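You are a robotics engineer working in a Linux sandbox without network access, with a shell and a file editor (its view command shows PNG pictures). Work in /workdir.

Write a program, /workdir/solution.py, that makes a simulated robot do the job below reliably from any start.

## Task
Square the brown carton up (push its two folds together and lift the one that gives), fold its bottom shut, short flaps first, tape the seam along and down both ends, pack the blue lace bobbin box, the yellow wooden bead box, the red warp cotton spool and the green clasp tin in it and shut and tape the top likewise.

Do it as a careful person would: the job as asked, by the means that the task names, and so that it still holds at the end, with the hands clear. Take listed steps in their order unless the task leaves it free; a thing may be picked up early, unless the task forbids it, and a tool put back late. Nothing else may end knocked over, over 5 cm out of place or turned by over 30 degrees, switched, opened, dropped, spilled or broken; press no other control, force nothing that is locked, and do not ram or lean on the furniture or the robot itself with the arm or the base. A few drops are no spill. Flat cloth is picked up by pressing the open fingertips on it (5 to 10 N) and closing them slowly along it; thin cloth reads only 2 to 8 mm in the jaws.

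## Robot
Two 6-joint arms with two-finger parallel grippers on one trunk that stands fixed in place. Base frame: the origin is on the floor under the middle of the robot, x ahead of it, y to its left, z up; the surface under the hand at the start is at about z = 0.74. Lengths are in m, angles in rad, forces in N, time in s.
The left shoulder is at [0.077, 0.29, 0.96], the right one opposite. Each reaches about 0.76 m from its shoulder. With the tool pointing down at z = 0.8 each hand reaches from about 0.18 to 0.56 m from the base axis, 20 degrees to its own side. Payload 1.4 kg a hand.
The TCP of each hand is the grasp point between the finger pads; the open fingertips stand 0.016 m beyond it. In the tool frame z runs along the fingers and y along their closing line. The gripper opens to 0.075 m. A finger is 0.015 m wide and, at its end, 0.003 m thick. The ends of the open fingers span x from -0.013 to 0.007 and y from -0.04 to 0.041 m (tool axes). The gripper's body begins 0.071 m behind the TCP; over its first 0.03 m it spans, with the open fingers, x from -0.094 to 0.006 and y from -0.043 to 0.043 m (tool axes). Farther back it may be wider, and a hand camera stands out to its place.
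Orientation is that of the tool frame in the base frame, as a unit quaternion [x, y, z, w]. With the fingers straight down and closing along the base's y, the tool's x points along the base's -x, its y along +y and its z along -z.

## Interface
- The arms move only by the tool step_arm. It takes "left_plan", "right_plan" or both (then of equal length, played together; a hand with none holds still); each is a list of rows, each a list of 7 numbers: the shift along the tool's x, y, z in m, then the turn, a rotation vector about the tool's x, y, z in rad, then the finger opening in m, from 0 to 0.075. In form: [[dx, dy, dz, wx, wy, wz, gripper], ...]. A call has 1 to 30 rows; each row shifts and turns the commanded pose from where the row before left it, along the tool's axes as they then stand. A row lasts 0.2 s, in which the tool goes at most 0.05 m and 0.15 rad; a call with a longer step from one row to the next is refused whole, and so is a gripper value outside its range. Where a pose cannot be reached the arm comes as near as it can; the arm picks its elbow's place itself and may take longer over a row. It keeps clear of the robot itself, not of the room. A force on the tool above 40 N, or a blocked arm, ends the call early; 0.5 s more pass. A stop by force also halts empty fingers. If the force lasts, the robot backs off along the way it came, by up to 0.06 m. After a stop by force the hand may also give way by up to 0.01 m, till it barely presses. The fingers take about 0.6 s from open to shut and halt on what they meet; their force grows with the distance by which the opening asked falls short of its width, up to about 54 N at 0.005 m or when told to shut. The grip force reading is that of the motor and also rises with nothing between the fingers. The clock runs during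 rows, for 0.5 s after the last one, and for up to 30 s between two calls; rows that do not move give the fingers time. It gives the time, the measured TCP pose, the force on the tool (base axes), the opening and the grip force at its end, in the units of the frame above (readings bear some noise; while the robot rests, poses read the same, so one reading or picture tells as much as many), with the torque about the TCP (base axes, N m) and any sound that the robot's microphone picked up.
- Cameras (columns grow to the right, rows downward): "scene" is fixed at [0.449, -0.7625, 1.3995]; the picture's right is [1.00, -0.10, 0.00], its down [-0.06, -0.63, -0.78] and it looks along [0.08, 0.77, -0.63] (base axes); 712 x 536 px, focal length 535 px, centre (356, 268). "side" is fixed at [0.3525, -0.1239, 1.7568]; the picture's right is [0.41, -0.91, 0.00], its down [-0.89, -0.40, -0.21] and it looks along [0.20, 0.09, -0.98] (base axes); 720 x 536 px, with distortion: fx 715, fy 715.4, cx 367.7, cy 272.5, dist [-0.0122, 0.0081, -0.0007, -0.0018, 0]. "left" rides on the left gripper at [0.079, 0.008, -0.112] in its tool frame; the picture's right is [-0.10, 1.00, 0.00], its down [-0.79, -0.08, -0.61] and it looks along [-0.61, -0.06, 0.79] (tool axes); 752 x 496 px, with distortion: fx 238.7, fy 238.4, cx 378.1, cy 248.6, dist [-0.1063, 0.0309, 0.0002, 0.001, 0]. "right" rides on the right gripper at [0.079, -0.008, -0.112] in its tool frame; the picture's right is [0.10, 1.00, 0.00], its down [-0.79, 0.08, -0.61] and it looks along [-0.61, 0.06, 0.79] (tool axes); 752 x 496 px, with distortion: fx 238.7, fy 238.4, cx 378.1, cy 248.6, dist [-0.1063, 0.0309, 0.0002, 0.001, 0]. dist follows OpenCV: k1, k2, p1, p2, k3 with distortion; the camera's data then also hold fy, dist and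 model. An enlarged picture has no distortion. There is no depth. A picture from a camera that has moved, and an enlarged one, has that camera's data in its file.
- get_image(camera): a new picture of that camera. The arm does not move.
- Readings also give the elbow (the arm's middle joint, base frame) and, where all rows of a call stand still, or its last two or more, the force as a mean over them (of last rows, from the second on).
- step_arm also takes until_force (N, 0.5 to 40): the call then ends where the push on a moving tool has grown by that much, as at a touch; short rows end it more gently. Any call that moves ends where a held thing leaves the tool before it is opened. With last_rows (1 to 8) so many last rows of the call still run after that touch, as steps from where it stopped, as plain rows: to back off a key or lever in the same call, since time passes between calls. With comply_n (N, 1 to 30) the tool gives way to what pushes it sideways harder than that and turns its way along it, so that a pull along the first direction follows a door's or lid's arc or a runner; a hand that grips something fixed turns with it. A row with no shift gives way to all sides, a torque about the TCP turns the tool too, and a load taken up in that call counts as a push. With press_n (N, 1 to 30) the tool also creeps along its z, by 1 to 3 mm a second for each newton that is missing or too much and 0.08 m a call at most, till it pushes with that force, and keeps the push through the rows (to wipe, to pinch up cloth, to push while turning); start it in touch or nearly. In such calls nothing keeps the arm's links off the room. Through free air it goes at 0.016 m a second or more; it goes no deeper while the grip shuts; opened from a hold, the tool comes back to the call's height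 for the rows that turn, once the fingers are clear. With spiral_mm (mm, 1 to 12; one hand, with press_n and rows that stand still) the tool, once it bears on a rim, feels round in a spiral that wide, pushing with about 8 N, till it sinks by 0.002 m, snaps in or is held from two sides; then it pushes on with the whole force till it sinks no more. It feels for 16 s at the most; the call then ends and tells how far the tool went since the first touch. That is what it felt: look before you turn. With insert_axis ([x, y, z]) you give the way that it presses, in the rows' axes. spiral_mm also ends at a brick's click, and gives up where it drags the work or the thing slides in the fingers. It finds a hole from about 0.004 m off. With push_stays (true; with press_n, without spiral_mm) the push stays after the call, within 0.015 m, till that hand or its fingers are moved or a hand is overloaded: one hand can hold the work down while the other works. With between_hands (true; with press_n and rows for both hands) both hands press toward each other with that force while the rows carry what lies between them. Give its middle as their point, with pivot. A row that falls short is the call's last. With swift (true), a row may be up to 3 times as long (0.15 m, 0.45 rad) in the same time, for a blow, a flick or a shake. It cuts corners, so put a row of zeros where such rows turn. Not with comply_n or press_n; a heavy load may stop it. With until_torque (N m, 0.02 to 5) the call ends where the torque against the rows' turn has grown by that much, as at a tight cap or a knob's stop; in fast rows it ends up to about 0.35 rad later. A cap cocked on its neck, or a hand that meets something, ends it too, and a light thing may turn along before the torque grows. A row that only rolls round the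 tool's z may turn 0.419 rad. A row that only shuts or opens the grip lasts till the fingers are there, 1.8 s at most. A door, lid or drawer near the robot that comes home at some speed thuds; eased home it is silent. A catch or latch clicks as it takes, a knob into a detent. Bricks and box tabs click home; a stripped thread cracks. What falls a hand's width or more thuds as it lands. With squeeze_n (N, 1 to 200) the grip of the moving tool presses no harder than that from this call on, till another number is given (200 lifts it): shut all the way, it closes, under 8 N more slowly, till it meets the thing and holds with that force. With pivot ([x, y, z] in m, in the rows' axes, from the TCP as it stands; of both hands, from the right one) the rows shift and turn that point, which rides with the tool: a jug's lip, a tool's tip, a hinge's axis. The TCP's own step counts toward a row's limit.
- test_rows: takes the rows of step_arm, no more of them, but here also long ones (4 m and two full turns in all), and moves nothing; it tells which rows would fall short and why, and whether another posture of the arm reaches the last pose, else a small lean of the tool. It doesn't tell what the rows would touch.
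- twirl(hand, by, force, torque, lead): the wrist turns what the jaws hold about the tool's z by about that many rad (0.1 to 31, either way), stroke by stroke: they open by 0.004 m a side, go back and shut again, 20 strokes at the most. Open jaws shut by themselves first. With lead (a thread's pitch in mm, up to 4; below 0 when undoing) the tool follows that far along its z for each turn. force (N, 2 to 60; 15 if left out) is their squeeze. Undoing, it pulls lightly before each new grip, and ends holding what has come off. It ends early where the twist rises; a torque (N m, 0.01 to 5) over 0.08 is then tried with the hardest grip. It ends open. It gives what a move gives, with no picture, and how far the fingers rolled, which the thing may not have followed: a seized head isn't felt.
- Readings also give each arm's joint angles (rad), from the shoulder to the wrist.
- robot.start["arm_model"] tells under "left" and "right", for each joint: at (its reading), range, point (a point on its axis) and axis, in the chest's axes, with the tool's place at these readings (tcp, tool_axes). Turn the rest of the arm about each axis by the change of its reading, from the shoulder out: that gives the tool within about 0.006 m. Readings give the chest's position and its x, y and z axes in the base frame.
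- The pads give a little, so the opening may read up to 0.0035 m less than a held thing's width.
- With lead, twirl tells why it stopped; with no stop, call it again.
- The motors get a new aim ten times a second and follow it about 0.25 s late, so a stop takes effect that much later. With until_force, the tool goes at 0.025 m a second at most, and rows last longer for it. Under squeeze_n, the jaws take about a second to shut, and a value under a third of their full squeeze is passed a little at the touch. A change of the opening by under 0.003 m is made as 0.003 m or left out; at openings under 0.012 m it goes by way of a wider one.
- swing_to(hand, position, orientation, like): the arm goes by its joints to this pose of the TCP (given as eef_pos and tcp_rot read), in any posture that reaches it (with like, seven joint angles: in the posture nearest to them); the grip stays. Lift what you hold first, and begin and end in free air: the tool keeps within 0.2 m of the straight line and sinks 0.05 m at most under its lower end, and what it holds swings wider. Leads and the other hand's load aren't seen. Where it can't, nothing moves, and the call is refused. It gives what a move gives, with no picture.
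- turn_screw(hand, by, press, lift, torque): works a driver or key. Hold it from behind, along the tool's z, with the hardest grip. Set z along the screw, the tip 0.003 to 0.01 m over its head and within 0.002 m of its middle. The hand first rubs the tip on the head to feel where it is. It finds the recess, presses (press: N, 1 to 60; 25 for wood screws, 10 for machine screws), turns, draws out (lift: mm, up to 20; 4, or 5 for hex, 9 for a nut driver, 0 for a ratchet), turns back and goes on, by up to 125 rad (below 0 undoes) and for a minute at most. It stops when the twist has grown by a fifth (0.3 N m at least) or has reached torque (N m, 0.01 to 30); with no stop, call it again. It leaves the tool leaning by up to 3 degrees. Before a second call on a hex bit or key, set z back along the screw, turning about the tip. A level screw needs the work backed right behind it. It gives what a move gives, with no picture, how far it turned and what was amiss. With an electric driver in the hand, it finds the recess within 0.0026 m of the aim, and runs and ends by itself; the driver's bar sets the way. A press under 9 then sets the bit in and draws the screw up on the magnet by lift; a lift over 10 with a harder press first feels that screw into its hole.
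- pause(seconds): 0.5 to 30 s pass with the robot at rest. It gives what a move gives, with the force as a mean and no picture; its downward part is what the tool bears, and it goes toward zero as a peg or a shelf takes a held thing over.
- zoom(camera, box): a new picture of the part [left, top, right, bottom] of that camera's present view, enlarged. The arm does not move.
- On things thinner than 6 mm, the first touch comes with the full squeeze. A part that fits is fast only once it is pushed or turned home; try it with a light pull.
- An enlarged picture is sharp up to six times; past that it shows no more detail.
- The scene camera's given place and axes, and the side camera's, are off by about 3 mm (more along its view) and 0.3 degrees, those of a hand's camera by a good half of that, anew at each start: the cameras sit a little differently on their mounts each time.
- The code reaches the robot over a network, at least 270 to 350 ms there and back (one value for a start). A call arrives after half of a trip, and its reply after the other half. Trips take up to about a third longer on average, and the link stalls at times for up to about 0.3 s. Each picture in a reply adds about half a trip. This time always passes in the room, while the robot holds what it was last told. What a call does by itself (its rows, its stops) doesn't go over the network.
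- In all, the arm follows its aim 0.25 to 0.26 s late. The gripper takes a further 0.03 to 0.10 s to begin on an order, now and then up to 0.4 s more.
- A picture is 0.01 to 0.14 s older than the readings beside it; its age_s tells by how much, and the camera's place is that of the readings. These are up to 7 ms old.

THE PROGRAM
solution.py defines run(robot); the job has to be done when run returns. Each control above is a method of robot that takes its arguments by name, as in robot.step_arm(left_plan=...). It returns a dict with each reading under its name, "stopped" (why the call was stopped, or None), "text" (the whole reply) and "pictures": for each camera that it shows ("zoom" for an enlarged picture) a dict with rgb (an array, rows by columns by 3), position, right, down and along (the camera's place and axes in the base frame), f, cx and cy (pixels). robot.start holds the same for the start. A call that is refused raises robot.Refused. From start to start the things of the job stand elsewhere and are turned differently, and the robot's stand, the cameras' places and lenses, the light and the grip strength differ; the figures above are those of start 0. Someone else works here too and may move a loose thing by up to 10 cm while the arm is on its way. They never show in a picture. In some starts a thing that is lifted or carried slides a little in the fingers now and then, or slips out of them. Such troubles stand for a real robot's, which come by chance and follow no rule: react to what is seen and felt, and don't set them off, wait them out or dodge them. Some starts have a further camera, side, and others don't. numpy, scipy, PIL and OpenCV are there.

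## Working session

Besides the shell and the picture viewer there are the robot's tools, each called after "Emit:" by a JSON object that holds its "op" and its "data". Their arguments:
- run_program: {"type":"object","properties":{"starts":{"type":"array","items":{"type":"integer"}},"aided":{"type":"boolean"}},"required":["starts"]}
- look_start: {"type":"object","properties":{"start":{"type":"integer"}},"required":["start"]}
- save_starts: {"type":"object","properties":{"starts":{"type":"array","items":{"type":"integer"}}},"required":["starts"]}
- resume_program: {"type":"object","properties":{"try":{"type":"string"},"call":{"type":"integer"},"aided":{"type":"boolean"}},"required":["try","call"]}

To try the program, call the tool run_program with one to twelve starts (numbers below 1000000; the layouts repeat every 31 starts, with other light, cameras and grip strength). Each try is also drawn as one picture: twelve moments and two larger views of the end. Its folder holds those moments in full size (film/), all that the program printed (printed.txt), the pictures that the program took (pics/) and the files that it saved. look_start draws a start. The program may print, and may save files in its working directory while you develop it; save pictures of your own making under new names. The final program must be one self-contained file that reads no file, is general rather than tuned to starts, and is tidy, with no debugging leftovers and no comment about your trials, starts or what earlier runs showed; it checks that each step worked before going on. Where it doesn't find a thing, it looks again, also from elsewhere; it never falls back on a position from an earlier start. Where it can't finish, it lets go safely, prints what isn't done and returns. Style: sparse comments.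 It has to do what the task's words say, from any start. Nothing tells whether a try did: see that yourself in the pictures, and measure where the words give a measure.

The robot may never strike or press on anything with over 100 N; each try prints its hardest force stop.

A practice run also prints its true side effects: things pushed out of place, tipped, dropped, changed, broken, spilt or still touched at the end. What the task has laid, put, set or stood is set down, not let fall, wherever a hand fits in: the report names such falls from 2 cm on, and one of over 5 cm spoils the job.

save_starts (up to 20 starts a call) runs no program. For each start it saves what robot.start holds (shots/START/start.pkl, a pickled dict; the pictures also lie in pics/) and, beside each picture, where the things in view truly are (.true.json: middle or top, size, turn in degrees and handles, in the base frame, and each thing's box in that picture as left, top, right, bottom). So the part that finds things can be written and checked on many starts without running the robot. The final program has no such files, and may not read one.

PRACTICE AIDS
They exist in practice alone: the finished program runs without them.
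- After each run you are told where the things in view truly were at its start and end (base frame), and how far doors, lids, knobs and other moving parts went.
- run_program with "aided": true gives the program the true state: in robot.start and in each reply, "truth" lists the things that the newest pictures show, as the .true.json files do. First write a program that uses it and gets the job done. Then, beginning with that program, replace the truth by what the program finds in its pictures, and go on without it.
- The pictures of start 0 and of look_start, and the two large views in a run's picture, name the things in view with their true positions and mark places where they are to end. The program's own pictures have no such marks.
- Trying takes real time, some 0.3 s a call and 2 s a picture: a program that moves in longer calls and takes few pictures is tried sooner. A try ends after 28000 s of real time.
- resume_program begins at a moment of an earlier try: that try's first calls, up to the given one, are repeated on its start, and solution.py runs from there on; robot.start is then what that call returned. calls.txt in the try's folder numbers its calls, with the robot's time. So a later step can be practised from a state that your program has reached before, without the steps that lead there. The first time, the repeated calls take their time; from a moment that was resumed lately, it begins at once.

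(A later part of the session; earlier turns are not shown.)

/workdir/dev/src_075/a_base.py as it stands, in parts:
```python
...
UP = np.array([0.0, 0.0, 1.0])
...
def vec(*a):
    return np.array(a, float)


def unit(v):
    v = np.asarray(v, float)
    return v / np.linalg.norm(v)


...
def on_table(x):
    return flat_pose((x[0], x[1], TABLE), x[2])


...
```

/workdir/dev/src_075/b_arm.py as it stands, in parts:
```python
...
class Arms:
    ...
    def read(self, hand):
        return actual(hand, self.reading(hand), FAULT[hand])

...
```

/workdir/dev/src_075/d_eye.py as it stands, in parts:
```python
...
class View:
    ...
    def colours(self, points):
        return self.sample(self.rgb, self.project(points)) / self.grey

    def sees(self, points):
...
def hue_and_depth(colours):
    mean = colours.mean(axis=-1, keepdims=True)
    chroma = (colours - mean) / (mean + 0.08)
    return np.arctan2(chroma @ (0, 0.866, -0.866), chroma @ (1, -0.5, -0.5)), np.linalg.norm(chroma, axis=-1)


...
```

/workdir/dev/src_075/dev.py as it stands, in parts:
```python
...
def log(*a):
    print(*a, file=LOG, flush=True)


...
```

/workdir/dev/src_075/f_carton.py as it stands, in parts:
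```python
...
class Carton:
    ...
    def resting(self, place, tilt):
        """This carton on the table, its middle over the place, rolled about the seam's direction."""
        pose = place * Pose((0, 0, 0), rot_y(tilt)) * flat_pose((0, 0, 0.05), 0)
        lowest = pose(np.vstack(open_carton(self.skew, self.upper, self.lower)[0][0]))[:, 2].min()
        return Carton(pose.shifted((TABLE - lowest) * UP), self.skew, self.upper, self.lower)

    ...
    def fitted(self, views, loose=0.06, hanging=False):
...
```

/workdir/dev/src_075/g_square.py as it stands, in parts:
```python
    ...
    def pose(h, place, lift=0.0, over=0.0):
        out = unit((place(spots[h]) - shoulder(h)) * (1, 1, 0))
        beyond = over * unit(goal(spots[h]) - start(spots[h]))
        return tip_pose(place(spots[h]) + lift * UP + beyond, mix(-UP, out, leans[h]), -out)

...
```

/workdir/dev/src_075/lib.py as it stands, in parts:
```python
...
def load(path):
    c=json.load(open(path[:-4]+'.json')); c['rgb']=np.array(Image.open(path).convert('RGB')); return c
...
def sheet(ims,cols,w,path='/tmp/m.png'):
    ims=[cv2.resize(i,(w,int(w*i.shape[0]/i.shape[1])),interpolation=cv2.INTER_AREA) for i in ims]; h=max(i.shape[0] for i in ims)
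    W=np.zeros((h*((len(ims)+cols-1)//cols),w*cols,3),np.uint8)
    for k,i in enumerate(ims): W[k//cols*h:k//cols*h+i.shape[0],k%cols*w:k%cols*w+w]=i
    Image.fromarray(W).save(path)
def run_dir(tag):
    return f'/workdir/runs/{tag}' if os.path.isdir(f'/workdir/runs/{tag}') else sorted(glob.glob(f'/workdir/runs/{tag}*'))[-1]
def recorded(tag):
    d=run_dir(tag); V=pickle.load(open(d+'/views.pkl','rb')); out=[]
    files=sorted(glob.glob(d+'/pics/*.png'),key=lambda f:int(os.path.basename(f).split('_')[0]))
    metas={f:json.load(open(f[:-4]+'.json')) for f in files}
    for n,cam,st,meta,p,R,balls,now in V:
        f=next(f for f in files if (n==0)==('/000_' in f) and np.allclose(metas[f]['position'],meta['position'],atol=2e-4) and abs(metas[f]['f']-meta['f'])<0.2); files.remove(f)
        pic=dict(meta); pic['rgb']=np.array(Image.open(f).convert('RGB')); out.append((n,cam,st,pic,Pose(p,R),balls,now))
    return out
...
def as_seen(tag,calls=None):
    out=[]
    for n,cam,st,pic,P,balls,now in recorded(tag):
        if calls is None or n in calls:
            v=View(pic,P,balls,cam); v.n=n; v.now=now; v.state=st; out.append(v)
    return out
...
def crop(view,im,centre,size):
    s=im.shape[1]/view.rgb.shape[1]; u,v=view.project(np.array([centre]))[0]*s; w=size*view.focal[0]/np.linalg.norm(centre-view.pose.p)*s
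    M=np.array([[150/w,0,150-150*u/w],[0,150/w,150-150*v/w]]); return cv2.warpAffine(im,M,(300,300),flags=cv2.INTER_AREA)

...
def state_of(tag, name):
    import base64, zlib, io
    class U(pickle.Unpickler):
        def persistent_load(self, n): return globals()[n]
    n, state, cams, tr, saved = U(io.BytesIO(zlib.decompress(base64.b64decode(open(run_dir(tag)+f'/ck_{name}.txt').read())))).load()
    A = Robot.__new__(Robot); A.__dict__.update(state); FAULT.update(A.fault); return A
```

```bash
cd /workdir/runs; for s in 38 42 44; do echo "=== $s"; f=075_start$s/log.txt; n=$(grep -n "SETBACK seal the gun slipped" $f | head -1 | cut -d: -f1); m=$(grep -n "taped" $f | tail -1 | cut -d: -f1); [ $s = 38 ] && a=$((m-24)) || a=$((n-16)); sed -n "$a,$((n+3))p" $f | grep -v "^   carton\|TRUE" | cut -c1-150; done
```

```text
=== 38
#207 t378 r [229 36 1018] e[-2 -2 -8|1 2 -0] F[-3 -1 -2] o21.9 
#208 t382 r [245 17 975] e[-3 2 -5|1 2 1] F[-1 -1 -1] o21.9 
   roller [-20.  90. -48.] lean 64 side -4 yaw 3
#209 t384 r [276 -11 1008] e[-5 -2 -10|-1 2 -0] F[-4 2 -6] o21.9 
#210 t386 r [289 -24 1016] e[-6 -4 -13|-1 2 -0] F[-5 -4 -6] o21.9 
#211 t387 r [300 -34 1022] e[-7 -5 -15|-2 3 -0] F[-1 -1 -8] o21.9 
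#212 t388 r [312 -45 1025] e[-9 -6 -19|-3 3 -0] F[-6 0 -5] o21.9 
#213 t393 l [432 -30 997] e[1 1 -2|1 -0 0] F[4 -2 -0] o0.0 
#213 t393 r [309 -32 1156] e[-6 -3 -12|-2 2 0] F[-2 -1 -8] o21.9 
#214 t396 l [354 288 973] e[3 -1 1|-0 -0 0] F[3 -2 1] o0.0 
#215 t402 r [419 -588 877] e[-4 -8 -5|-3 1 1] F[-3 5 -3] o21.9 
#216 t404 r [418 -587 797] e[-5 -7 -5|-3 1 1] F[-2 3 -3] o21.9 
#217 t405 r [418 -587 777] e[-5 -7 -5|-3 1 1] F[0 -1 -3] o21.9 
#218 t406 r [419 -586 766] e[-4 -6 -5|-3 1 1] F[-3 3 -2] o21.9 
#219 t408 r [420 -584 763] e[-3 -4 2|-1 1 0] F[-4 2 5] o21.9 
#220 t410 r [420 -582 762] e[-3 -2 1|-1 0 0] F[1 -2 2] o49.9 
#221 t411 r [405 -607 828] e[-2 -0 -2|-0 0 -0] F[-1 2 -2] o49.9 
#222 t417 l [356 56 1041] e[0 1 1|0 0 0] F[3 -2 2] o75.0 
#222 t417 r [285 -230 1050] e[-2 -0 -1|0 1 -0] F[1 -0 2] o74.7 
#227 t423 r [494 -269 977] e[-1 -1 -0|-0 0 -0] F[-6 2 -1] o74.7 
   taped [-0.0055 -1.      0.2947]
!!SETBACK seal the tape does not cover the seam and both ends
#229 t424 l [356 57 1041] e[0 0 0|0 -0 0] F[-2 0 -2] o75.0 
#231 t427 r [494 -269 977] e[-1 1 -1|0 0 -0] F[4 -1 1] o74.7 
#232 t429 r [479 -319 1024] e[-1 -2 -1|-0 1 -0] F[3 -2 0] o74.7 
#234 t434 l [329 158 1040] e[1 -1 1|0 -0 0] F[2 0 1] o75.0 
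#234 t434 r [313 -144 1051] e[1 0 -0|0 -0 0] F[1 0 -1] o74.7 
   stance left [ 39.  96. 154.] -0.34
   stance right [ 32.  42. 251.] -0.11
#239 t443 l [348 104 865] e[-1 -1 1|0 0 -0] F[1 -1 0] o0.0 
#239 t443 r [489 -171 860] e[1 -0 1|-0 -0 0] F[-0 -1 2] o0.0 
#244 t448 l [369 68 869] e[-13 13 -10|4 3 1] F[-7 8 -0] o0.0 
#244 t448 r [468 -136 857] e[17 -16 -7|-5 -4 -3] F[2 -9 0] o0.0 
#245 t452 l [342 -64 877] e[-15 16 -14|4 4 -1] F[-10 11 0] o0.0 
#245 t452 r [494 -235 863] e[16 -14 -9|-4 -4 -0] F[2 -5 -1] o0.0 
#246 t453 l [343 -65 869] e[-15 15 -12|4 4 -1] F[-5 6 3] o0.0 
#246 t453 r [496 -235 855] e[18 -13 -7|-4 -5 -0] F[5 -6 3] o0.0 
#247 t455 l [310 -36 864] e[0 1 -0|0 0 -0] F[4 -3 0] o0.0 
#247 t455 r [524 -260 858] e[-0 1 -0|-1 -0 0] F[-4 2 0] o0.0 
#248 t461 l [352 59 1039] e[-2 1 -1|0 0 0] F[-1 -0 0] o75.0 
#248 t461 r [285 -229 1050] e[-1 -1 -1|-0 0 0] F[1 -1 3] o74.7 
#253 t468 r [409 -606 837] e[2 -1 0|-0 -1 -0] F[-5 3 1] o49.9 
   spot gun [ 0.4341 -0.5295  1.0084] [ 0.4326 -0.5268  1.0514] 0.57 78 ([0.435, -0.529, 0.769], 60.0, 0)
#255 t470 r [409 -604 798] e[0 0 1|0 -0 -1] F[-2 2 2] o49.9 
#256 t472 r [409 -604 764] e[0 -0 2|0 -0 -0] F[0 0 2] o49.9 
#257 t473 r [408 -604 763] e[-0 0 1|0 -0 -0] F[-2 2 2] o21.9 
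#258 t475 r [404 -608 789] e[1 -2 -1|-1 0 0] F[-3 2 -4] o21.9 
#259 t476 r [403 -608 782] e[-0 -2 0|-1 0 0] F[1 0 -3] o21.9 
#260 t478 r [403 -608 772] e[-0 -2 1|-1 0 0] F[0 -0 -3] o21.9 
#261 t479 r [405 -606 763] e[2 -0 2|0 -0 0] F[3 -3 4] o21.9 
#262 t481 r [404 -605 762] e[1 0 1|0 -0 0] F[1 -0 1] o49.9 
#263 t482 r [404 -605 835] e[0 1 -2|0 0 0] F[1 -2 -3] o49.9 
   spot gun [ 0.43   -0.53    1.0123] [ 0.4315 -0.5304  1.0253] 0.53 72 ([0.435, -0.532, 0.769], 58.0, 0)
#265 t488 r [404 -607 830] e[-1 1 0|-0 0 0] F[-4 7 -0] o49.9 
   spot gun [ 0.4315 -0.5304  1.0253] [ 0.4306 -0.5305  1.0349] 0.67 114 ([0.435, -0.532, 0.769], 58.0, 0)
#267 t490 r [412 -592 792] e[-1 1 -2|-0 0 0] F[3 -4 -0] o49.9 
#268 t492 r [421 -582 765] e[-0 1 2|-0 0 0] F[-0 -0 0] o49.9 
#269 t494 r [422 -582 765] e[-0 0 1|-0 0 0] F[-4 4 3] o21.9 
#271 t496 r [420 -588 903] e[-1 -7 -9|-2 1 1] F[-3 4 -5] o21.9 
   seat 0.997 19429.5
#273 t498 l [365 -84 1003] e[-2 1 1|-0 0 -0] F[-1 2 -1] o60.0 
#278 t502 l [366 -84 969] e[-1 0 2|-0 -0 -0] F[0 -0 2] o60.0 
#279 t505 l [364 -81 925] e[16 -18 25|-5 -5 0] F[-4 5 16] o59.6 
#280 t512 r [561 -303 1074] e[0 -1 0|-1 0 -1] F[0 -0 0] o0.0 ['stopped in row 27 (right hand): the held thing left the tool; the commanded pose is now
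!!SETBACK seal the gun slipped from the fingers
#281 t514 l [369 -88 932] e[0 -0 0|-0 -0 0] F[-2 2 4] o68.1 
#282 t515 l [337 -55 988] e[-3 4 -8|2 1 -0] F[-1 2 -3] o68.3 
#284 t518 r [561 -303 1074] e[0 -0 0|-0 -0 -0] F[0 -1 -0] o8.0 
=== 42
#251 t465 r [410 -609 797] e[-0 -2 -0|0 -0 -1] F[-2 1 1] o49.8 
#252 t466 r [410 -607 761] e[0 -1 -2|0 0 -0] F[-1 0 2] o49.8 
#253 t468 r [411 -608 761] e[1 -2 -2|0 -0 -0] F[-2 1 2] o21.8 
#254 t470 r [403 -608 786] e[-0 -2 -4|-1 1 0] F[4 -4 -5] o21.8 
#255 t471 r [404 -608 782] e[1 -2 0|-1 0 0] F[0 -1 -3] o21.8 
#256 t472 r [403 -608 771] e[-0 -3 -0|-1 1 0] F[-3 3 -2] o21.8 
#257 t474 r [406 -606 762] e[3 0 1|-0 -0 0] F[0 -0 -1] o21.8 
#258 t476 r [406 -606 762] e[2 -0 1|-0 -1 0] F[1 -1 0] o49.8 
#259 t477 r [403 -605 834] e[-0 1 -3|0 0 -0] F[-0 -0 -1] o49.8 
   spot gun [ 0.43   -0.53    1.0123] [ 0.4304 -0.5296  1.0001] 0.54 73 ([0.424, -0.526, 0.769], 58.0, 0)
#261 t483 r [401 -606 832] e[-1 0 2|-0 0 0] F[-1 3 2] o49.8 
   spot gun [ 0.4304 -0.5296  1.0001] [ 0.4292 -0.5325  1.0174] 0.66 113 ([0.424, -0.526, 0.769], 58.0, 0)
#263 t485 r [411 -595 796] e[0 0 2|-0 0 0] F[0 -1 2] o49.8 
#264 t487 r [419 -586 763] e[-0 -2 3|-1 -0 -0] F[-3 0 5] o49.8 
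#265 t488 r [419 -584 764] e[0 -1 3|-0 -0 0] F[-2 2 5] o21.8 
#267 t491 r [419 -581 895] e[1 1 -17|0 1 0] F[-0 0 -1] o0.0 ['stopped in row 7 (right hand): the held thing left the tool; the commanded pose is now t
!!SETBACK seal the gun slipped from the fingers
#268 t492 l [355 59 1041] e[-0 0 -0|-0 0 0] F[0 -0 -0] o74.9 
#270 t494 r [419 -581 894] e[0 0 -0|-0 -0 0] F[1 -0 0] o8.1 
#271 t496 r [403 -598 967] e[2 0 -2|0 0 -0] F[3 -6 1] o8.1 
=== 44
#340 t626 r [449 -592 763] e[0 -1 2|-0 -0 0] F[-5 3 1] o21.8 
#341 t628 r [449 -592 762] e[1 -1 1|0 0 0] F[2 -1 -0] o49.7 
#342 t629 r [448 -592 835] e[-0 -1 -2|0 0 -0] F[-0 0 -2] o49.7 
   spot gun [ 0.475  -0.515   1.0123] [ 0.4747 -0.5158  1.0131] 0.52 71 ([0.475, -0.515, 0.769], 58.0, 0)
#344 t636 r [446 -593 830] e[-0 -1 -0|-0 0 0] F[4 -5 -1] o49.7 
   spot gun [ 0.4747 -0.5158  1.0131] [ 0.4762 -0.5187  1.0277] 0.7 120 ([0.475, -0.515, 0.769], 58.0, 0)
#346 t637 r [458 -583 795] e[-1 -1 2|-0 -0 -0] F[-5 6 2] o49.7 
#347 t639 r [465 -569 764] e[-1 -0 4|-0 0 0] F[-4 4 4] o49.7 
#348 t641 r [466 -569 764] e[-1 -1 3|-0 0 0] F[-2 3 3] o21.8 
#350 t644 r [461 -576 902] e[-4 -7 -10|-3 2 0] F[6 -6 -4] o21.8 
   seat 0.997 17499.5
#352 t646 l [363 -85 1003] e[-1 2 1|0 0 -0] F[-2 4 -3] o60.1 
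#357 t650 l [364 -88 969] e[-0 -0 2|0 -0 -0] F[1 -1 2] o60.1 
#358 t653 l [361 -86 926] e[15 -20 25|-6 -4 0] F[-3 3 18] o59.4 
#359 t660 r [565 -301 1070] e[0 -3 -4|-0 1 -1] F[1 -0 0] o0.0 ['heard: thud', 'stopped in row 28 (right hand): the held thing left the tool; the comma
!!SETBACK seal the gun slipped from the fingers
#360 t663 l [372 -100 943] e[6 -9 10|-2 -2 0] F[2 -3 3] o68.2 ["left hand out of reach, approached as far as the arm can: row 1 (row 1: the arm can't 
#361 t664 l [331 -58 987] e[-9 12 -18|2 1 -0] F[2 -2 -0] o68.2 
#363 t667 r [565 -301 1069] e[-0 -0 -0|-0 0 0] F[1 -1 0] o7.9 
```

View /workdir/runs/075_start38/film.png

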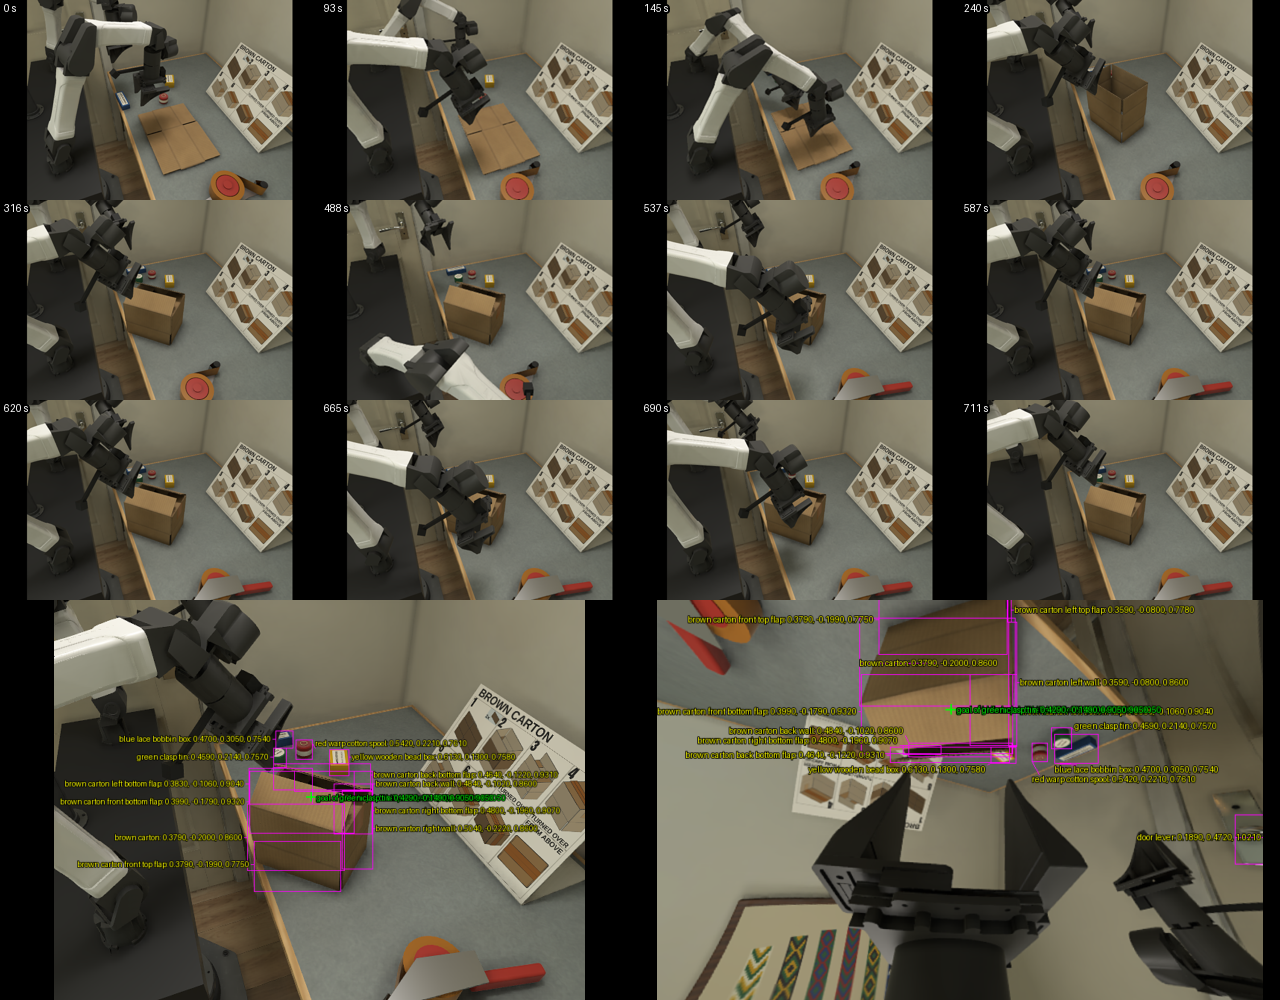

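```bash
cd /workdir/runs; python3 - <<'E'
import glob,re
for d in sorted(glob.glob('07[0-5]_*')):
    L=open(d+'/log.txt').read().split('\n'); out=[]; last=''; step=''
    for l in L:
        if l.startswith('==== STEP'): step=l.split()[2]
        if l.startswith('#'): last=l
        if l.startswith('   taped'): out.append('T' if min(map(float,re.findall(r'-?\d+\.\d*',l)))>0.075 else 'x')
        if l.startswith('!!') and ('slid' in l or 'slipped' in l):
            n=re.search(r'the (\w+)',l)[1]
            z=re.search(r'\[(-?\d+) (-?\d+) (\d+)\]',last)
            row=re.search(r'row (\d+)',last)
            out.append(f"{n}{'~' if 'slid' in l else '!'}@s{step},t{last.split()[1][1:]},z{z[3]}"+(f',r{row[1]}' if row else ''))
    print(d[:3],d[9:],' '.join(out))
E
```

```text
070 0 T T
070 1 T
070 2 T T
070 3 T
070 4 T
070 5 T T x T
070 7 T green!@s13,t946,z858,r4 T T T T
070 8 T T T T T
071 1 T T
071 10 
071 11 gun!@s5,t309,z847,r5 T T
071 12 T T
071 13 T T
071 14 T T
071 15 T T
071 3 T T
071 4 T T
071 5 T
071 6 T
071 9 green!@s1,t112,z829,r8 T x x T
072 10 T T
072 16 
072 17 red!@s1,t188,z845,r15 red!@s2,t255,z769 T
072 18 T T
072 19 
072 20 x T green!@s12,t868,z831,r3 T
072 21 T T
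072 22 T T
072 23 T T
072 24 T T
072 5 T green!@s12,t905,z1023,r7 T
072 9 T T
073 16 T T
073 17 
073 25 T T
073 26 T T
073 27 T T
073 28 x gun!@s5,t402,z908,r7 x tape~@s5,t564,z1061 x tape~@s5,t780,z1065 T tape~@s14,t1437,z1000 T
073 29 T blue!@s9,t531,z827,r3 yellow!@s10,t689,z864,r4 T
073 30 T T
073 35 T T
073 37 T T
073 41 gun!@s5,t269,z909,r7 gun!@s5,t303,z879,r6 T blue!@s9,t567,z824,r3 yellow!@s10,t695,z831,r3 x x x x x x x T
073 54 T T
074 41 T
075 31 T T
075 33 T T
075 36 T T
075 38 x gun!@s5,t512,z1074,r27
075 42 x gun!@s5,t491,z895,r7 tape~@s5,t594,z1064 gun!@s5,t610,z843,r26
075 44 x x gun!@s5,t660,z1070,r28
075 48 T x T
075 50 tape~@s5,t431,z1065 tape~@s5,t539,z1061 T T
075 53 tape~@s5,t274,z1064 T yellow!@s10,t657,z830,r3 T
075 55 tape~@s5,t303,z1063 tape~@s5,t385,z1062 gun!@s5,t466,z898,r7 T yellow!@s10,t842,z830,r9 T
075 59 T green!@s12,t746,z835,r4 T
075 72 yellow!@s1,t90,z829,r3 x T yellow!@s10,t874,z860,r4 x T
```

```bash
cd /workdir/runs; python3 - <<'E'
from PIL import Image
import glob,os
W=Image.new('RGB',(1424,1072))
k=0
for s in (38,42,44):
    fs=sorted(glob.glob(f'075_start{s}/pics/*_scene.png'),key=lambda f:int(os.path.basename(f).split('_')[0]))
    print(s,fs[-1],len(glob.glob(f'075_start{s}/pics/*_side.png')))
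    W.paste(Image.open(fs[-2]),((k%2)*712,(k//2)*536)); k+=1
fs=sorted(glob.glob(f'075_start38/pics/*_right.png'),key=lambda f:int(os.path.basename(f).split('_')[0]))
W.paste(Image.open(fs[-2]),(712,536)); print(fs[-2])
W.save('/tmp/m.png')
E
python3 - <<'E'
import pickle
for s in (38,42,44):
    V=pickle.load(open(f'/workdir/runs/075_start{s}/views.pkl','rb'))
    g=[(v[0],v[7]['red tape gun']) for v in V if 'red tape gun' in v[7]]
    print(s,g[-1])
E
```

```text
38 075_start38/pics/476_scene.png 46
42 075_start42/pics/458_scene.png 36
44 075_start44/pics/531_scene.png 48
075_start38/pics/470_right.png
38 (442, {'name': 'red tape gun', 'centre': [0.556, -0.516, 0.767], 'size': [0.307, 0.125, 0.058], 'yaw': 169.0, 'tilt': 176, 'foot_top_z': [0.727, 0.808], 'handles': [[0.645, -0.55, 0.761]]})
42 (421, {'name': 'red tape gun', 'centre': [0.449, -0.574, 0.786], 'size': [0.307, 0.125, 0.058], 'yaw': 79.0, 'tilt': 90, 'foot_top_z': [0.706, 0.865], 'handles': [[0.432, -0.663, 0.758]]})
44 (493, {'name': 'red tape gun', 'centre': [0.659, -0.458, 0.767], 'size': [0.307, 0.125, 0.058], 'yaw': 171.0, 'tilt': 176, 'foot_top_z': [0.727, 0.808], 'handles': [[0.749, -0.491, 0.761]]})
```

View /tmp/m.png

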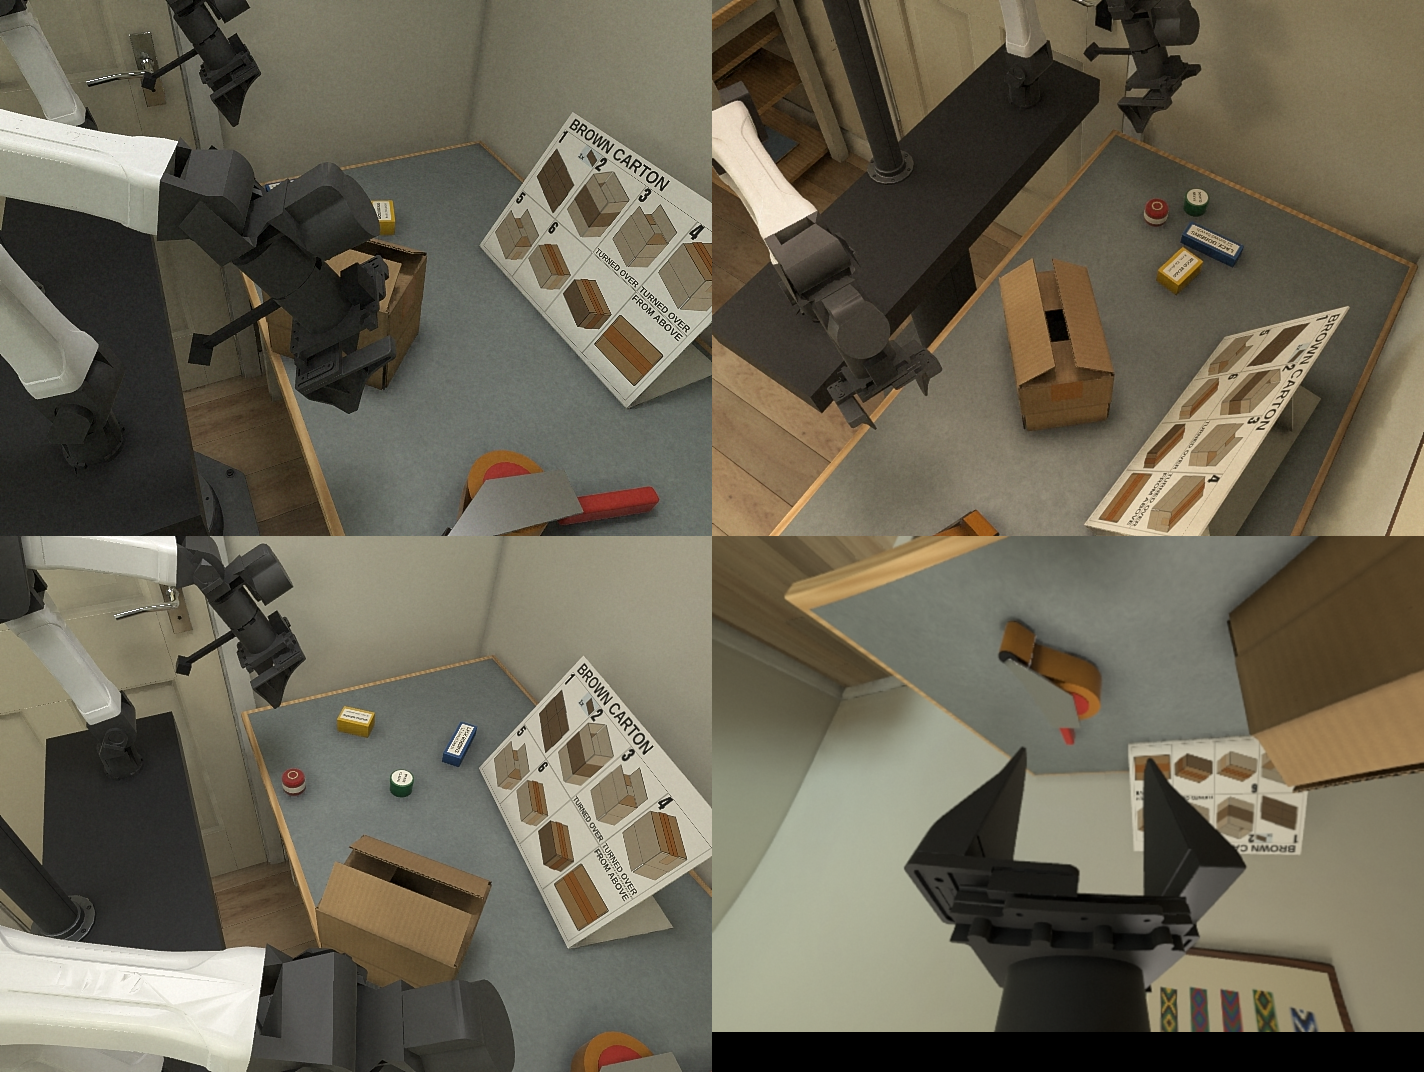

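```bash
cd /workdir/runs; cat > /workdir/dev/pic_of.py <<'E'
import sys,glob,os,pickle
def pics(d):
    """call number -> picture file, by order."""
    V=pickle.load(open(f'/workdir/runs/{d}/views.pkl','rb'))
    fs=sorted(glob.glob(f'/workdir/runs/{d}/pics/*.png'),key=lambda f:(int(os.path.basename(f).split('_')[0]),f))
    fs=[f for f in fs if 'zoom' not in f and not os.path.basename(f).startswith('000')]
    V=[v for v in V if v[0]>0]
    return {v[0]:f for v,f in zip(V,fs)}
if __name__=='__main__':
    P=pics(sys.argv[1]); print(' '.join(os.path.basename(P[int(n)])[:-4] for n in sys.argv[2:]))
E
grep -B1 "taped" 075_start48/log.txt | cut -c1-60; python3 - <<'E'
import sys,re; sys.path.insert(0,'/workdir/dev')
from pic_of import pics
from PIL import Image
P=pics('075_start48'); L=open('/workdir/runs/075_start48/log.txt').read().split('\n')
ns=[int(re.match(r'#(\d+)',L[i-1])[1])+1 for i,l in enumerate(L) if l.startswith('   taped')]
W=Image.new('RGB',(1500,400))
for k,n in enumerate(ns):
    im=Image.open(P[n]); print(P[n]); W.paste(im.crop((330,20,580,220)).resize((500,400),Image.LANCZOS),(500*k,0))
W.save('/tmp/m.png')
E
```

```text
#242 t484 r [493 -363 978] e[-1 -0 1|-0 0 -0] F[3 -2 1] o74.
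   taped [0.3847 0.4517 0.1952]
--
#621 t1188 r [483 -374 913] e[-1 -1 0|-1 0 -0] F[-4 2 -0] o7
   taped [0.3767 0.3678 0.0683]
--
#705 t1353 r [490 -363 913] e[-2 -1 0|-0 0 -0] F[-5 2 -0] o7
   taped [0.3833 0.3795 0.1017]
/workdir/runs/075_start48/pics/276_right.png
/workdir/runs/075_start48/pics/661_right.png
/workdir/runs/075_start48/pics/746_right.png
```

View /tmp/m.png

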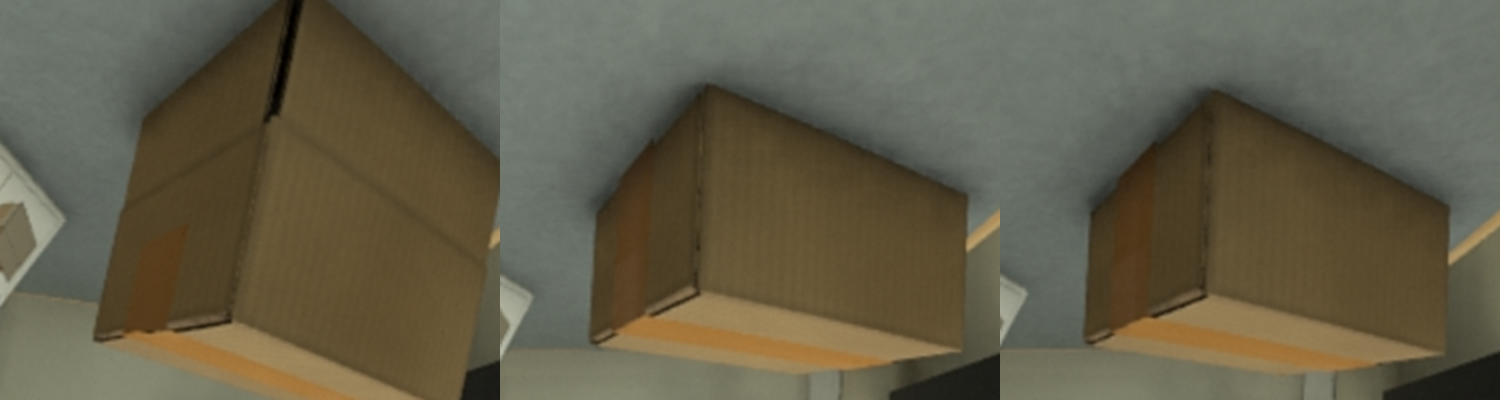

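```bash
cd /workdir; cat dev/t_taped.py; sed -n 1,72p src/lib.py
```

```text
exec(open('/workdir/src/lib.py').read())
def profile(c,views,points,normal):
    best=None
    for v in views:
        lines=[c.pose(vec(*points)+(x,0,0)) for x in (-0.048,-0.011,0.011,0.048)]
        seen=np.all([v.sees(l) for l in lines],axis=0)
        facing=unit(v.pose.p-lines[1].mean(axis=0))@c.pose.R@normal
        if facing>0.35 and seen.sum()>3:
            d=np.array([hue_and_depth(v.colours(l))[1] for l in lines])
            r=np.where(seen,d[1:3].min(axis=0)-d[::3].min(axis=0),np.nan)
            best=r if best is None else np.fmax(best,r)
    return best
for s in (16,35,25,26,27,28,29,30,37,54,41):
    tag=f'073_start{s}'; V=as_seen(tag)
    for k in 5,14:
        A=state_of(tag,f's{k}')
        n=int([l for l in open(run_dir(tag)+'/log.txt') if f'MARK s{k} ' in l][0].split()[-1])
        vs=[v for v in V if n-8<v.n<=n]
        top=profile(A.carton,vs,[(0,y,0.002) for y in np.linspace(-0.085,0.085,12)],UP)
        ends=[profile(A.carton,vs,[(0,e*0.1015,z) for z in np.linspace(-0.04,-0.01,8)],vec(0,e,0)) for e in (1,-1)]
        print(s,k,*[f'{np.nanmin(p):.2f}/{np.nanmedian(p):.2f}/{np.isnan(p).sum()}' for p in [top]+ends])
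import sys, json, glob, pickle, os
from PIL import Image
for f in sorted(glob.glob('/workdir/src/[a-w]_*.py')):
    exec(compile(open(f).read(), f, 'exec'))
np.set_printoptions(precision=4,suppress=True,linewidth=200)
deg=np.degrees
def log(*a): pass
def load(path):
    c=json.load(open(path[:-4]+'.json')); c['rgb']=np.array(Image.open(path).convert('RGB')); return c
def start_of(s):
    st=pickle.load(open(f'/workdir/shots/{s}/start.pkl','rb'))
    return st,{t['name']:t for c in st['pictures'] for t in json.load(open(f'/workdir/shots/{s}/pics/000_{c}.true.json'))['things']}
def read(st,h): return Pose(st[h+'_eef_pos'],Rot.from_quat(st[h+'_tcp_rot']).as_matrix())
def flat_true(T):
    t=T['brown carton back wall']; v=-unit(vec(*t['axis'][:2],0)); u=np.cross(v,UP)
    a,b=[vec(*T[f'brown carton back {n} flap']['centre']) for n in('bottom','top')] if 'brown carton back top flap' in T and 'brown carton back bottom flap' in T else (0*v,v)
    return flat_pose(vec(*t['centre'][:2],TABLE)-0.07*u,bearing(v))
def overlay(sights,scale=1):
    ims={}
    for view,pose,solids,tint,others in sights:
        im=ims.setdefault(id(view),cv2.resize(view.rgb.astype(np.uint8),None,fx=scale,fy=scale,interpolation=cv2.INTER_CUBIC))
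        w,n=outline(view,pose,solids,others)
        if not len(w): continue
        uv=view.project(w@np.vstack(solids),pose); e=edge_profiles(view,uv,n,tint,1).max(axis=1)
        for p,g in zip(uv,e): cv2.circle(im,tuple(int(v) for v in ((p+0.5)*scale-0.5)*16),16,(0,255,0) if g>0.5 else (255,0,255),-1,cv2.LINE_AA,4)
    return list(ims.values())
def sheet(ims,cols,w,path='/tmp/m.png'):
    ims=[cv2.resize(i,(w,int(w*i.shape[0]/i.shape[1])),interpolation=cv2.INTER_AREA) for i in ims]; h=max(i.shape[0] for i in ims)
    W=np.zeros((h*((len(ims)+cols-1)//cols),w*cols,3),np.uint8)
    for k,i in enumerate(ims): W[k//cols*h:k//cols*h+i.shape[0],k%cols*w:k%cols*w+w]=i
    Image.fromarray(W).save(path)
def run_dir(tag):
    return f'/workdir/runs/{tag}' if os.path.isdir(f'/workdir/runs/{tag}') else sorted(glob.glob(f'/workdir/runs/{tag}*'))[-1]
def recorded(tag):
    d=run_dir(tag); V=pickle.load(open(d+'/views.pkl','rb')); out=[]
    files=sorted(glob.glob(d+'/pics/*.png'),key=lambda f:int(os.path.basename(f).split('_')[0]))
    metas={f:json.load(open(f[:-4]+'.json')) for f in files}
    for n,cam,st,meta,p,R,balls,now in V:
        f=next(f for f in files if (n==0)==('/000_' in f) and np.allclose(metas[f]['position'],meta['position'],atol=2e-4) and abs(metas[f]['f']-meta['f'])<0.2); files.remove(f)
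        pic=dict(meta); pic['rgb']=np.array(Image.open(f).convert('RGB')); out.append((n,cam,st,pic,Pose(p,R),balls,now))
    return out
def resurvey(tag):
    R=recorded(tag)
    class B: pass
    b=B(); b.start=dict(R[0][2]); b.start['pictures']={r[1]:r[3] for r in R if r[0]==0}
    A=Robot(b); views=[]
    for n,cam,st,pic,*_ in R:
        if n>21: break
        A.state=st; views.append(A.view(cam,pic))
    T={}
    for r in R[:16][::-1]: T.update(r[6])
    return A,views,T
def as_seen(tag,calls=None):
    out=[]
    for n,cam,st,pic,P,balls,now in recorded(tag):
        if calls is None or n in calls:
            v=View(pic,P,balls,cam); v.n=n; v.now=now; v.state=st; out.append(v)
    return out
def paint_fit(fit,scale=1):
    return overlay([(v,fit.camera(k),s,p,o) for k,v in enumerate(fit.views) for s,p,o in fit.shapes(fit.x)],scale)
def crop(view,im,centre,size):
    s=im.shape[1]/view.rgb.shape[1]; u,v=view.project(np.array([centre]))[0]*s; w=size*view.focal[0]/np.linalg.norm(centre-view.pose.p)*s
    M=np.array([[150/w,0,150-150*u/w],[0,150/w,150-150*v/w]]); return cv2.warpAffine(im,M,(300,300),flags=cv2.INTER_AREA)

def true_of(*a): pass
def truth(*a): pass
def state_of(tag, name):
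    import base64, zlib, io
    class U(pickle.Unpickler):
        def persistent_load(self, n): return globals()[n]
    n, state, cams, tr, saved = U(io.BytesIO(zlib.decompress(base64.b64decode(open(run_dir(tag)+f'/ck_{name}.txt').read())))).load()
    A = Robot.__new__(Robot); A.__dict__.update(state); FAULT.update(A.fault); return A
```

```bash
cd /workdir; cat > dev/t_taped2.py <<'E'
exec(open('/workdir/src/lib.py').read())
import re
M={'depth':lambda c:hue_and_depth(c)[1],'rg':lambda c:np.log((c[...,0]+0.03)/(c[...,1]+0.03)),'rb':lambda c:np.log((c[...,0]+0.03)/(c[...,2]+0.03))}
def taped(c,views,m,percentile=10):
    def contrast(points, normal):
        lines = [c.pose(vec(*points) + (x, 0, 0)) for x in (-0.048, -0.011, 0.011, 0.048)]
        best = np.full(len(points), -1.0)
        for v in views:
            if unit(v.pose.p - lines[1].mean(axis=0)) @ c.pose.R @ normal > 0.35:
                depth = np.array([m(v.colours(line)) for line in lines])
                seen = np.all([v.sees(line) for line in lines], axis=0)
                best[seen] = np.maximum(best, depth[1:3].min(axis=0) - depth[::3].min(axis=0))[seen]
        return np.percentile(best, percentile)
    top = contrast([(0, y, 0.002) for y in np.linspace(-0.085, 0.085, 12)], UP)
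    return vec(top, *[contrast([(0, s * 0.1015, z) for z in np.linspace(-0.04, -0.01, 8)], vec(0, s, 0)) for s in (1, -1)])
for tag in sys.argv[1:]:
    L=open(run_dir(tag)+'/log.txt').read().split('\n'); V=as_seen(tag); step=0
    for i,l in enumerate(L):
        if l.startswith('==== STEP'): step=int(l.split()[2])
        if l.startswith('   taped'):
            n=int(re.match(r'#(\d+)',L[i-1])[1])+1
            vs=[v for v in V if n-6<=v.n<=n]
            cs=[]
            for k in L[i-2::-1]:
                if k.startswith('#'): break
                if k.startswith('   carton'): cs.append((float(k.split()[-1]),[float(x) for x in re.search(r'\[([^\]]*)\]',k)[1].split()]))
            c=state_of(tag,f's{step-1}').carton; c.upper[:2]=np.pi/2
            c=c.resting(on_table(max(cs)[1]),0).fitted(vs[:-1])
            print(tag[-2:],step,*[taped(c,vs,m).round(2) for m in M.values()],flush=True)
E
(python3 dev/t_taped2.py 075_start{48,72,33,55,44,59} > /tmp/a.txt 2>&1 &) ; python3 dev/t_taped2.py 073_start{28,41,54} 072_start20 075_start{31,36} > /tmp/b.txt 2>&1; sleep 20; cat /tmp/a.txt /tmp/b.txt
```

```text
48 5 [0.38 0.45 0.13] [0.21 0.23 0.1 ] [0.7  0.96 0.23]
48 14 [0.38 0.36 0.02] [0.21 0.21 0.02] [0.69 0.72 0.02]
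48 14 [0.38 0.38 0.05] [0.21 0.21 0.05] [0.7  0.75 0.08]
72 5 [-0.01 -1.    0.33] [ 0.   -1.    0.19] [-0.01 -1.    0.64]
72 5 [0.39 0.43 0.25] [0.21 0.21 0.17] [0.72 0.88 0.45]
72 14 [0.   0.28 0.12] [-0.    0.16  0.11] [0.   0.53 0.19]
72 14 [0.4  0.34 0.2 ] [0.2  0.2  0.14] [0.73 0.69 0.36]
33 5 [0.41 0.48 0.3 ] [0.21 0.23 0.17] [0.78 0.92 0.54]
33 14 [0.42 0.39 0.14] [0.21 0.21 0.11] [0.79 0.74 0.23]
55 5 [0.38 0.45 0.21] [0.21 0.2  0.15] [0.7  0.95 0.36]
55 14 [0.39 0.33 0.15] [0.21 0.19 0.13] [0.71 0.63 0.24]
28 5 [ 0.01 -0.    0.01] [ 0.01 -0.01  0.01] [ 0.01 -0.01  0.02]
28 5 [0.   0.01 0.2 ] [0.01 0.   0.14] [0.   0.01 0.35]
28 5 [ 0.4  -0.    0.21] [ 0.21 -0.01  0.14] [0.74 0.   0.39]
28 5 [0.4  0.48 0.16] [0.21 0.23 0.15] [0.73 1.03 0.29]
28 14 [0.38 0.46 0.17] [0.21 0.23 0.12] [0.7  1.01 0.29]bash: 16222 Killed                     python3 dev/t_taped2.py 073_start{28,41,54} 072_start20 075_start{31,36} > /tmp/b.txt 2>&1
```

```bash
cd /workdir; pkill -f t_taped2; python3 - <<'E'
exec(open('/workdir/dev/ed.py').read())
f='/workdir/src/lib.py'
s=open(f).read()
s=s.replace("def recorded(tag):","def recorded(tag,calls=None):").replace("        pic=dict(meta); pic['rgb']","        if calls is not None and n not in calls: continue\n        pic=dict(meta); pic['rgb']").replace("in recorded(tag):\n        if calls","in recorded(tag,calls):\n        if calls")
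open(f,'w').write(s)
f='/workdir/dev/t_taped2.py'
s=open(f).read()
s=s.replace("V=as_seen(tag); ","").replace("vs=[v for v in V if n-6<=v.n<=n]","vs=as_seen(tag,range(n-6,n+1))")
s=s.replace("def taped(c,views,m,percentile=10):","def taped(c,views,m,percentile=10):\n    return np.max([taped1(c,views,m,d) for d in (-0.008,0,0.008)],axis=0)\ndef taped1(c,views,m,d,percentile=10):").replace("+ (x, 0, 0)","+ (x+d, 0, 0)")
open(f,'w').write(s)
E
python3 dev/t_taped2.py 075_start{48,44} 073_start{28,41,54} 072_start20
```

```text
48 5 [0.38 0.45 0.2 ] [0.21 0.23 0.16] [0.7  0.96 0.36]
48 14 [0.38 0.36 0.08] [0.21 0.21 0.09] [0.69 0.72 0.11]
48 14 [0.38 0.38 0.11] [0.21 0.21 0.11] [0.7  0.75 0.18]
44 5 [-0.1  -0.31  0.35] [-0.12 -0.31  0.21] [-0.06 -0.33  0.68]
44 5 [-0.01 -1.    0.3 ] [-0.  -1.   0.2] [-0.   -1.    0.57]
28 5 [0.01 0.01 0.01] [ 0.01 -0.    0.02] [0.01 0.02 0.02]
28 5 [0.01 0.01 0.21] [0.01 0.01 0.16] [0.02 0.02 0.37]
28 5 [0.4  0.01 0.25] [ 0.21 -0.01  0.14] [0.74 0.01 0.47]
28 5 [0.4  0.48 0.19] [0.21 0.24 0.15] [0.73 1.05 0.33]
28 14 [0.38 0.46 0.17] [0.21 0.24 0.13] [0.7  1.01 0.29]
41 5 [0.4  0.44 0.25] [0.21 0.21 0.16] [0.76 0.93 0.46]
41 14 [0.01 0.37 0.19] [0.   0.19 0.13] [0.01 0.73 0.33]
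41 14 [0.01 0.36 0.16] [0.01 0.19 0.13] [0.03 0.73 0.26]
41 14 [0.01 0.37 0.19] [0.01 0.21 0.14] [0.01 0.74 0.33]
41 14 [0.02 0.37 0.18] [0.01 0.19 0.14] [0.03 0.73 0.32]
41 14 [0.01 0.39 0.18] [0.02 0.19 0.13] [0.02 0.78 0.31]
41 14 [0.01 0.37 0.17] [0.02 0.2  0.13] [0.02 0.72 0.28]
41 14 [0.01 0.36 0.15] [0.01 0.18 0.13] [0.02 0.68 0.25]
41 14 [0.4  0.4  0.22] [0.21 0.21 0.16] [0.73 0.83 0.4 ]
54 5 [0.38 0.45 0.21] [0.21 0.22 0.15] [0.7  0.91 0.4 ]
54 14 [0.38 0.38 0.11] [0.21 0.21 0.1 ] [0.7  0.73 0.17]
20 5 [ 0.   -0.   -0.01] [ 0.01 -0.01 -0.01] [ 0.01 -0.01 -0.01]
20 5 [0.4  0.45 0.22] [0.22 0.24 0.16] [0.74 0.95 0.39]
20 14 [0.39 0.48 0.22] [0.22 0.24 0.16] [0.7  1.07 0.39]
```

```bash
cd /workdir; cat > /tmp/g.py <<'E'
exec(open('/workdir/src/lib.py').read())
ims=[]
for s,rng in (38,range(286,330)),(42,range(345,400)):
    V=as_seen(f'075_start{s}',rng)
    T=[v.now['red tape gun'] for v in V if 'red tape gun' in v.now][-1]; c=vec(*T['centre']); print(T)
    vs=[v for v in V if v.sees(c[None])[0]]
    print([(v.n,v.name,round(np.linalg.norm(v.pose.p-c),2)) for v in vs])
    vs=sorted(vs,key=lambda v:np.linalg.norm(v.pose.p-c)/v.focal[0]); out=[]
    for v in vs:
        if all(np.linalg.norm(v.pose.p-o.pose.p)>0.03 for o in out): out.append(v)
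    ims+=[crop(v,v.rgb.astype(np.uint8),c,0.19) for v in (out*4)[:4]]
sheet(ims,4,380)
E
python3 /tmp/g.py
```

```text
{'name': 'red tape gun', 'centre': [0.556, -0.516, 0.767], 'size': [0.307, 0.125, 0.058], 'yaw': 169.0, 'tilt': 176, 'foot_top_z': [0.727, 0.808], 'handles': [[0.645, -0.55, 0.761]]}
[(287, 'left', np.float64(0.8)), (289, 'scene', np.float64(0.82)), (290, 'side', np.float64(1.06)), (293, 'left', np.float64(0.89)), (294, 'right', np.float64(0.47)), (295, 'scene', np.float64(0.82)), (296, 'side', np.float64(1.06)), (299, 'left', np.float64(0.92)), (300, 'right', np.float64(0.46)), (301, 'scene', np.float64(0.82)), (302, 'side', np.float64(1.06)), (304, 'left', np.float64(0.92)), (306, 'scene', np.float64(0.82)), (307, 'side', np.float64(1.06)), (315, 'left', np.float64(0.8)), (317, 'scene', np.float64(0.82)), (318, 'side', np.float64(1.06)), (321, 'left', np.float64(0.89)), (322, 'right', np.float64(0.47)), (323, 'scene', np.float64(0.82)), (324, 'side', np.float64(1.06)), (327, 'left', np.float64(0.92)), (328, 'right', np.float64(0.46)), (329, 'scene', np.float64(0.82))]
{'name': 'red tape gun', 'centre': [0.449, -0.574, 0.786], 'size': [0.307, 0.125, 0.058], 'yaw': 79.0, 'tilt': 90, 'foot_top_z': [0.706, 0.865], 'handles': [[0.432, -0.663, 0.758]]}
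[(350, 'left', np.float64(0.82)), (353, 'side', np.float64(1.45)), (356, 'left', np.float64(0.9)), (357, 'right', np.float64(0.43)), (359, 'side', np.float64(1.45)), (363, 'right', np.float64(0.4)), (370, 'side', np.float64(1.45)), (378, 'left', np.float64(0.82)), (381, 'side', np.float64(1.45)), (384, 'left', np.float64(0.91)), (385, 'right', np.float64(0.43)), (387, 'side', np.float64(1.45)), (391, 'right', np.float64(0.4)), (398, 'side', np.float64(1.45))]
```

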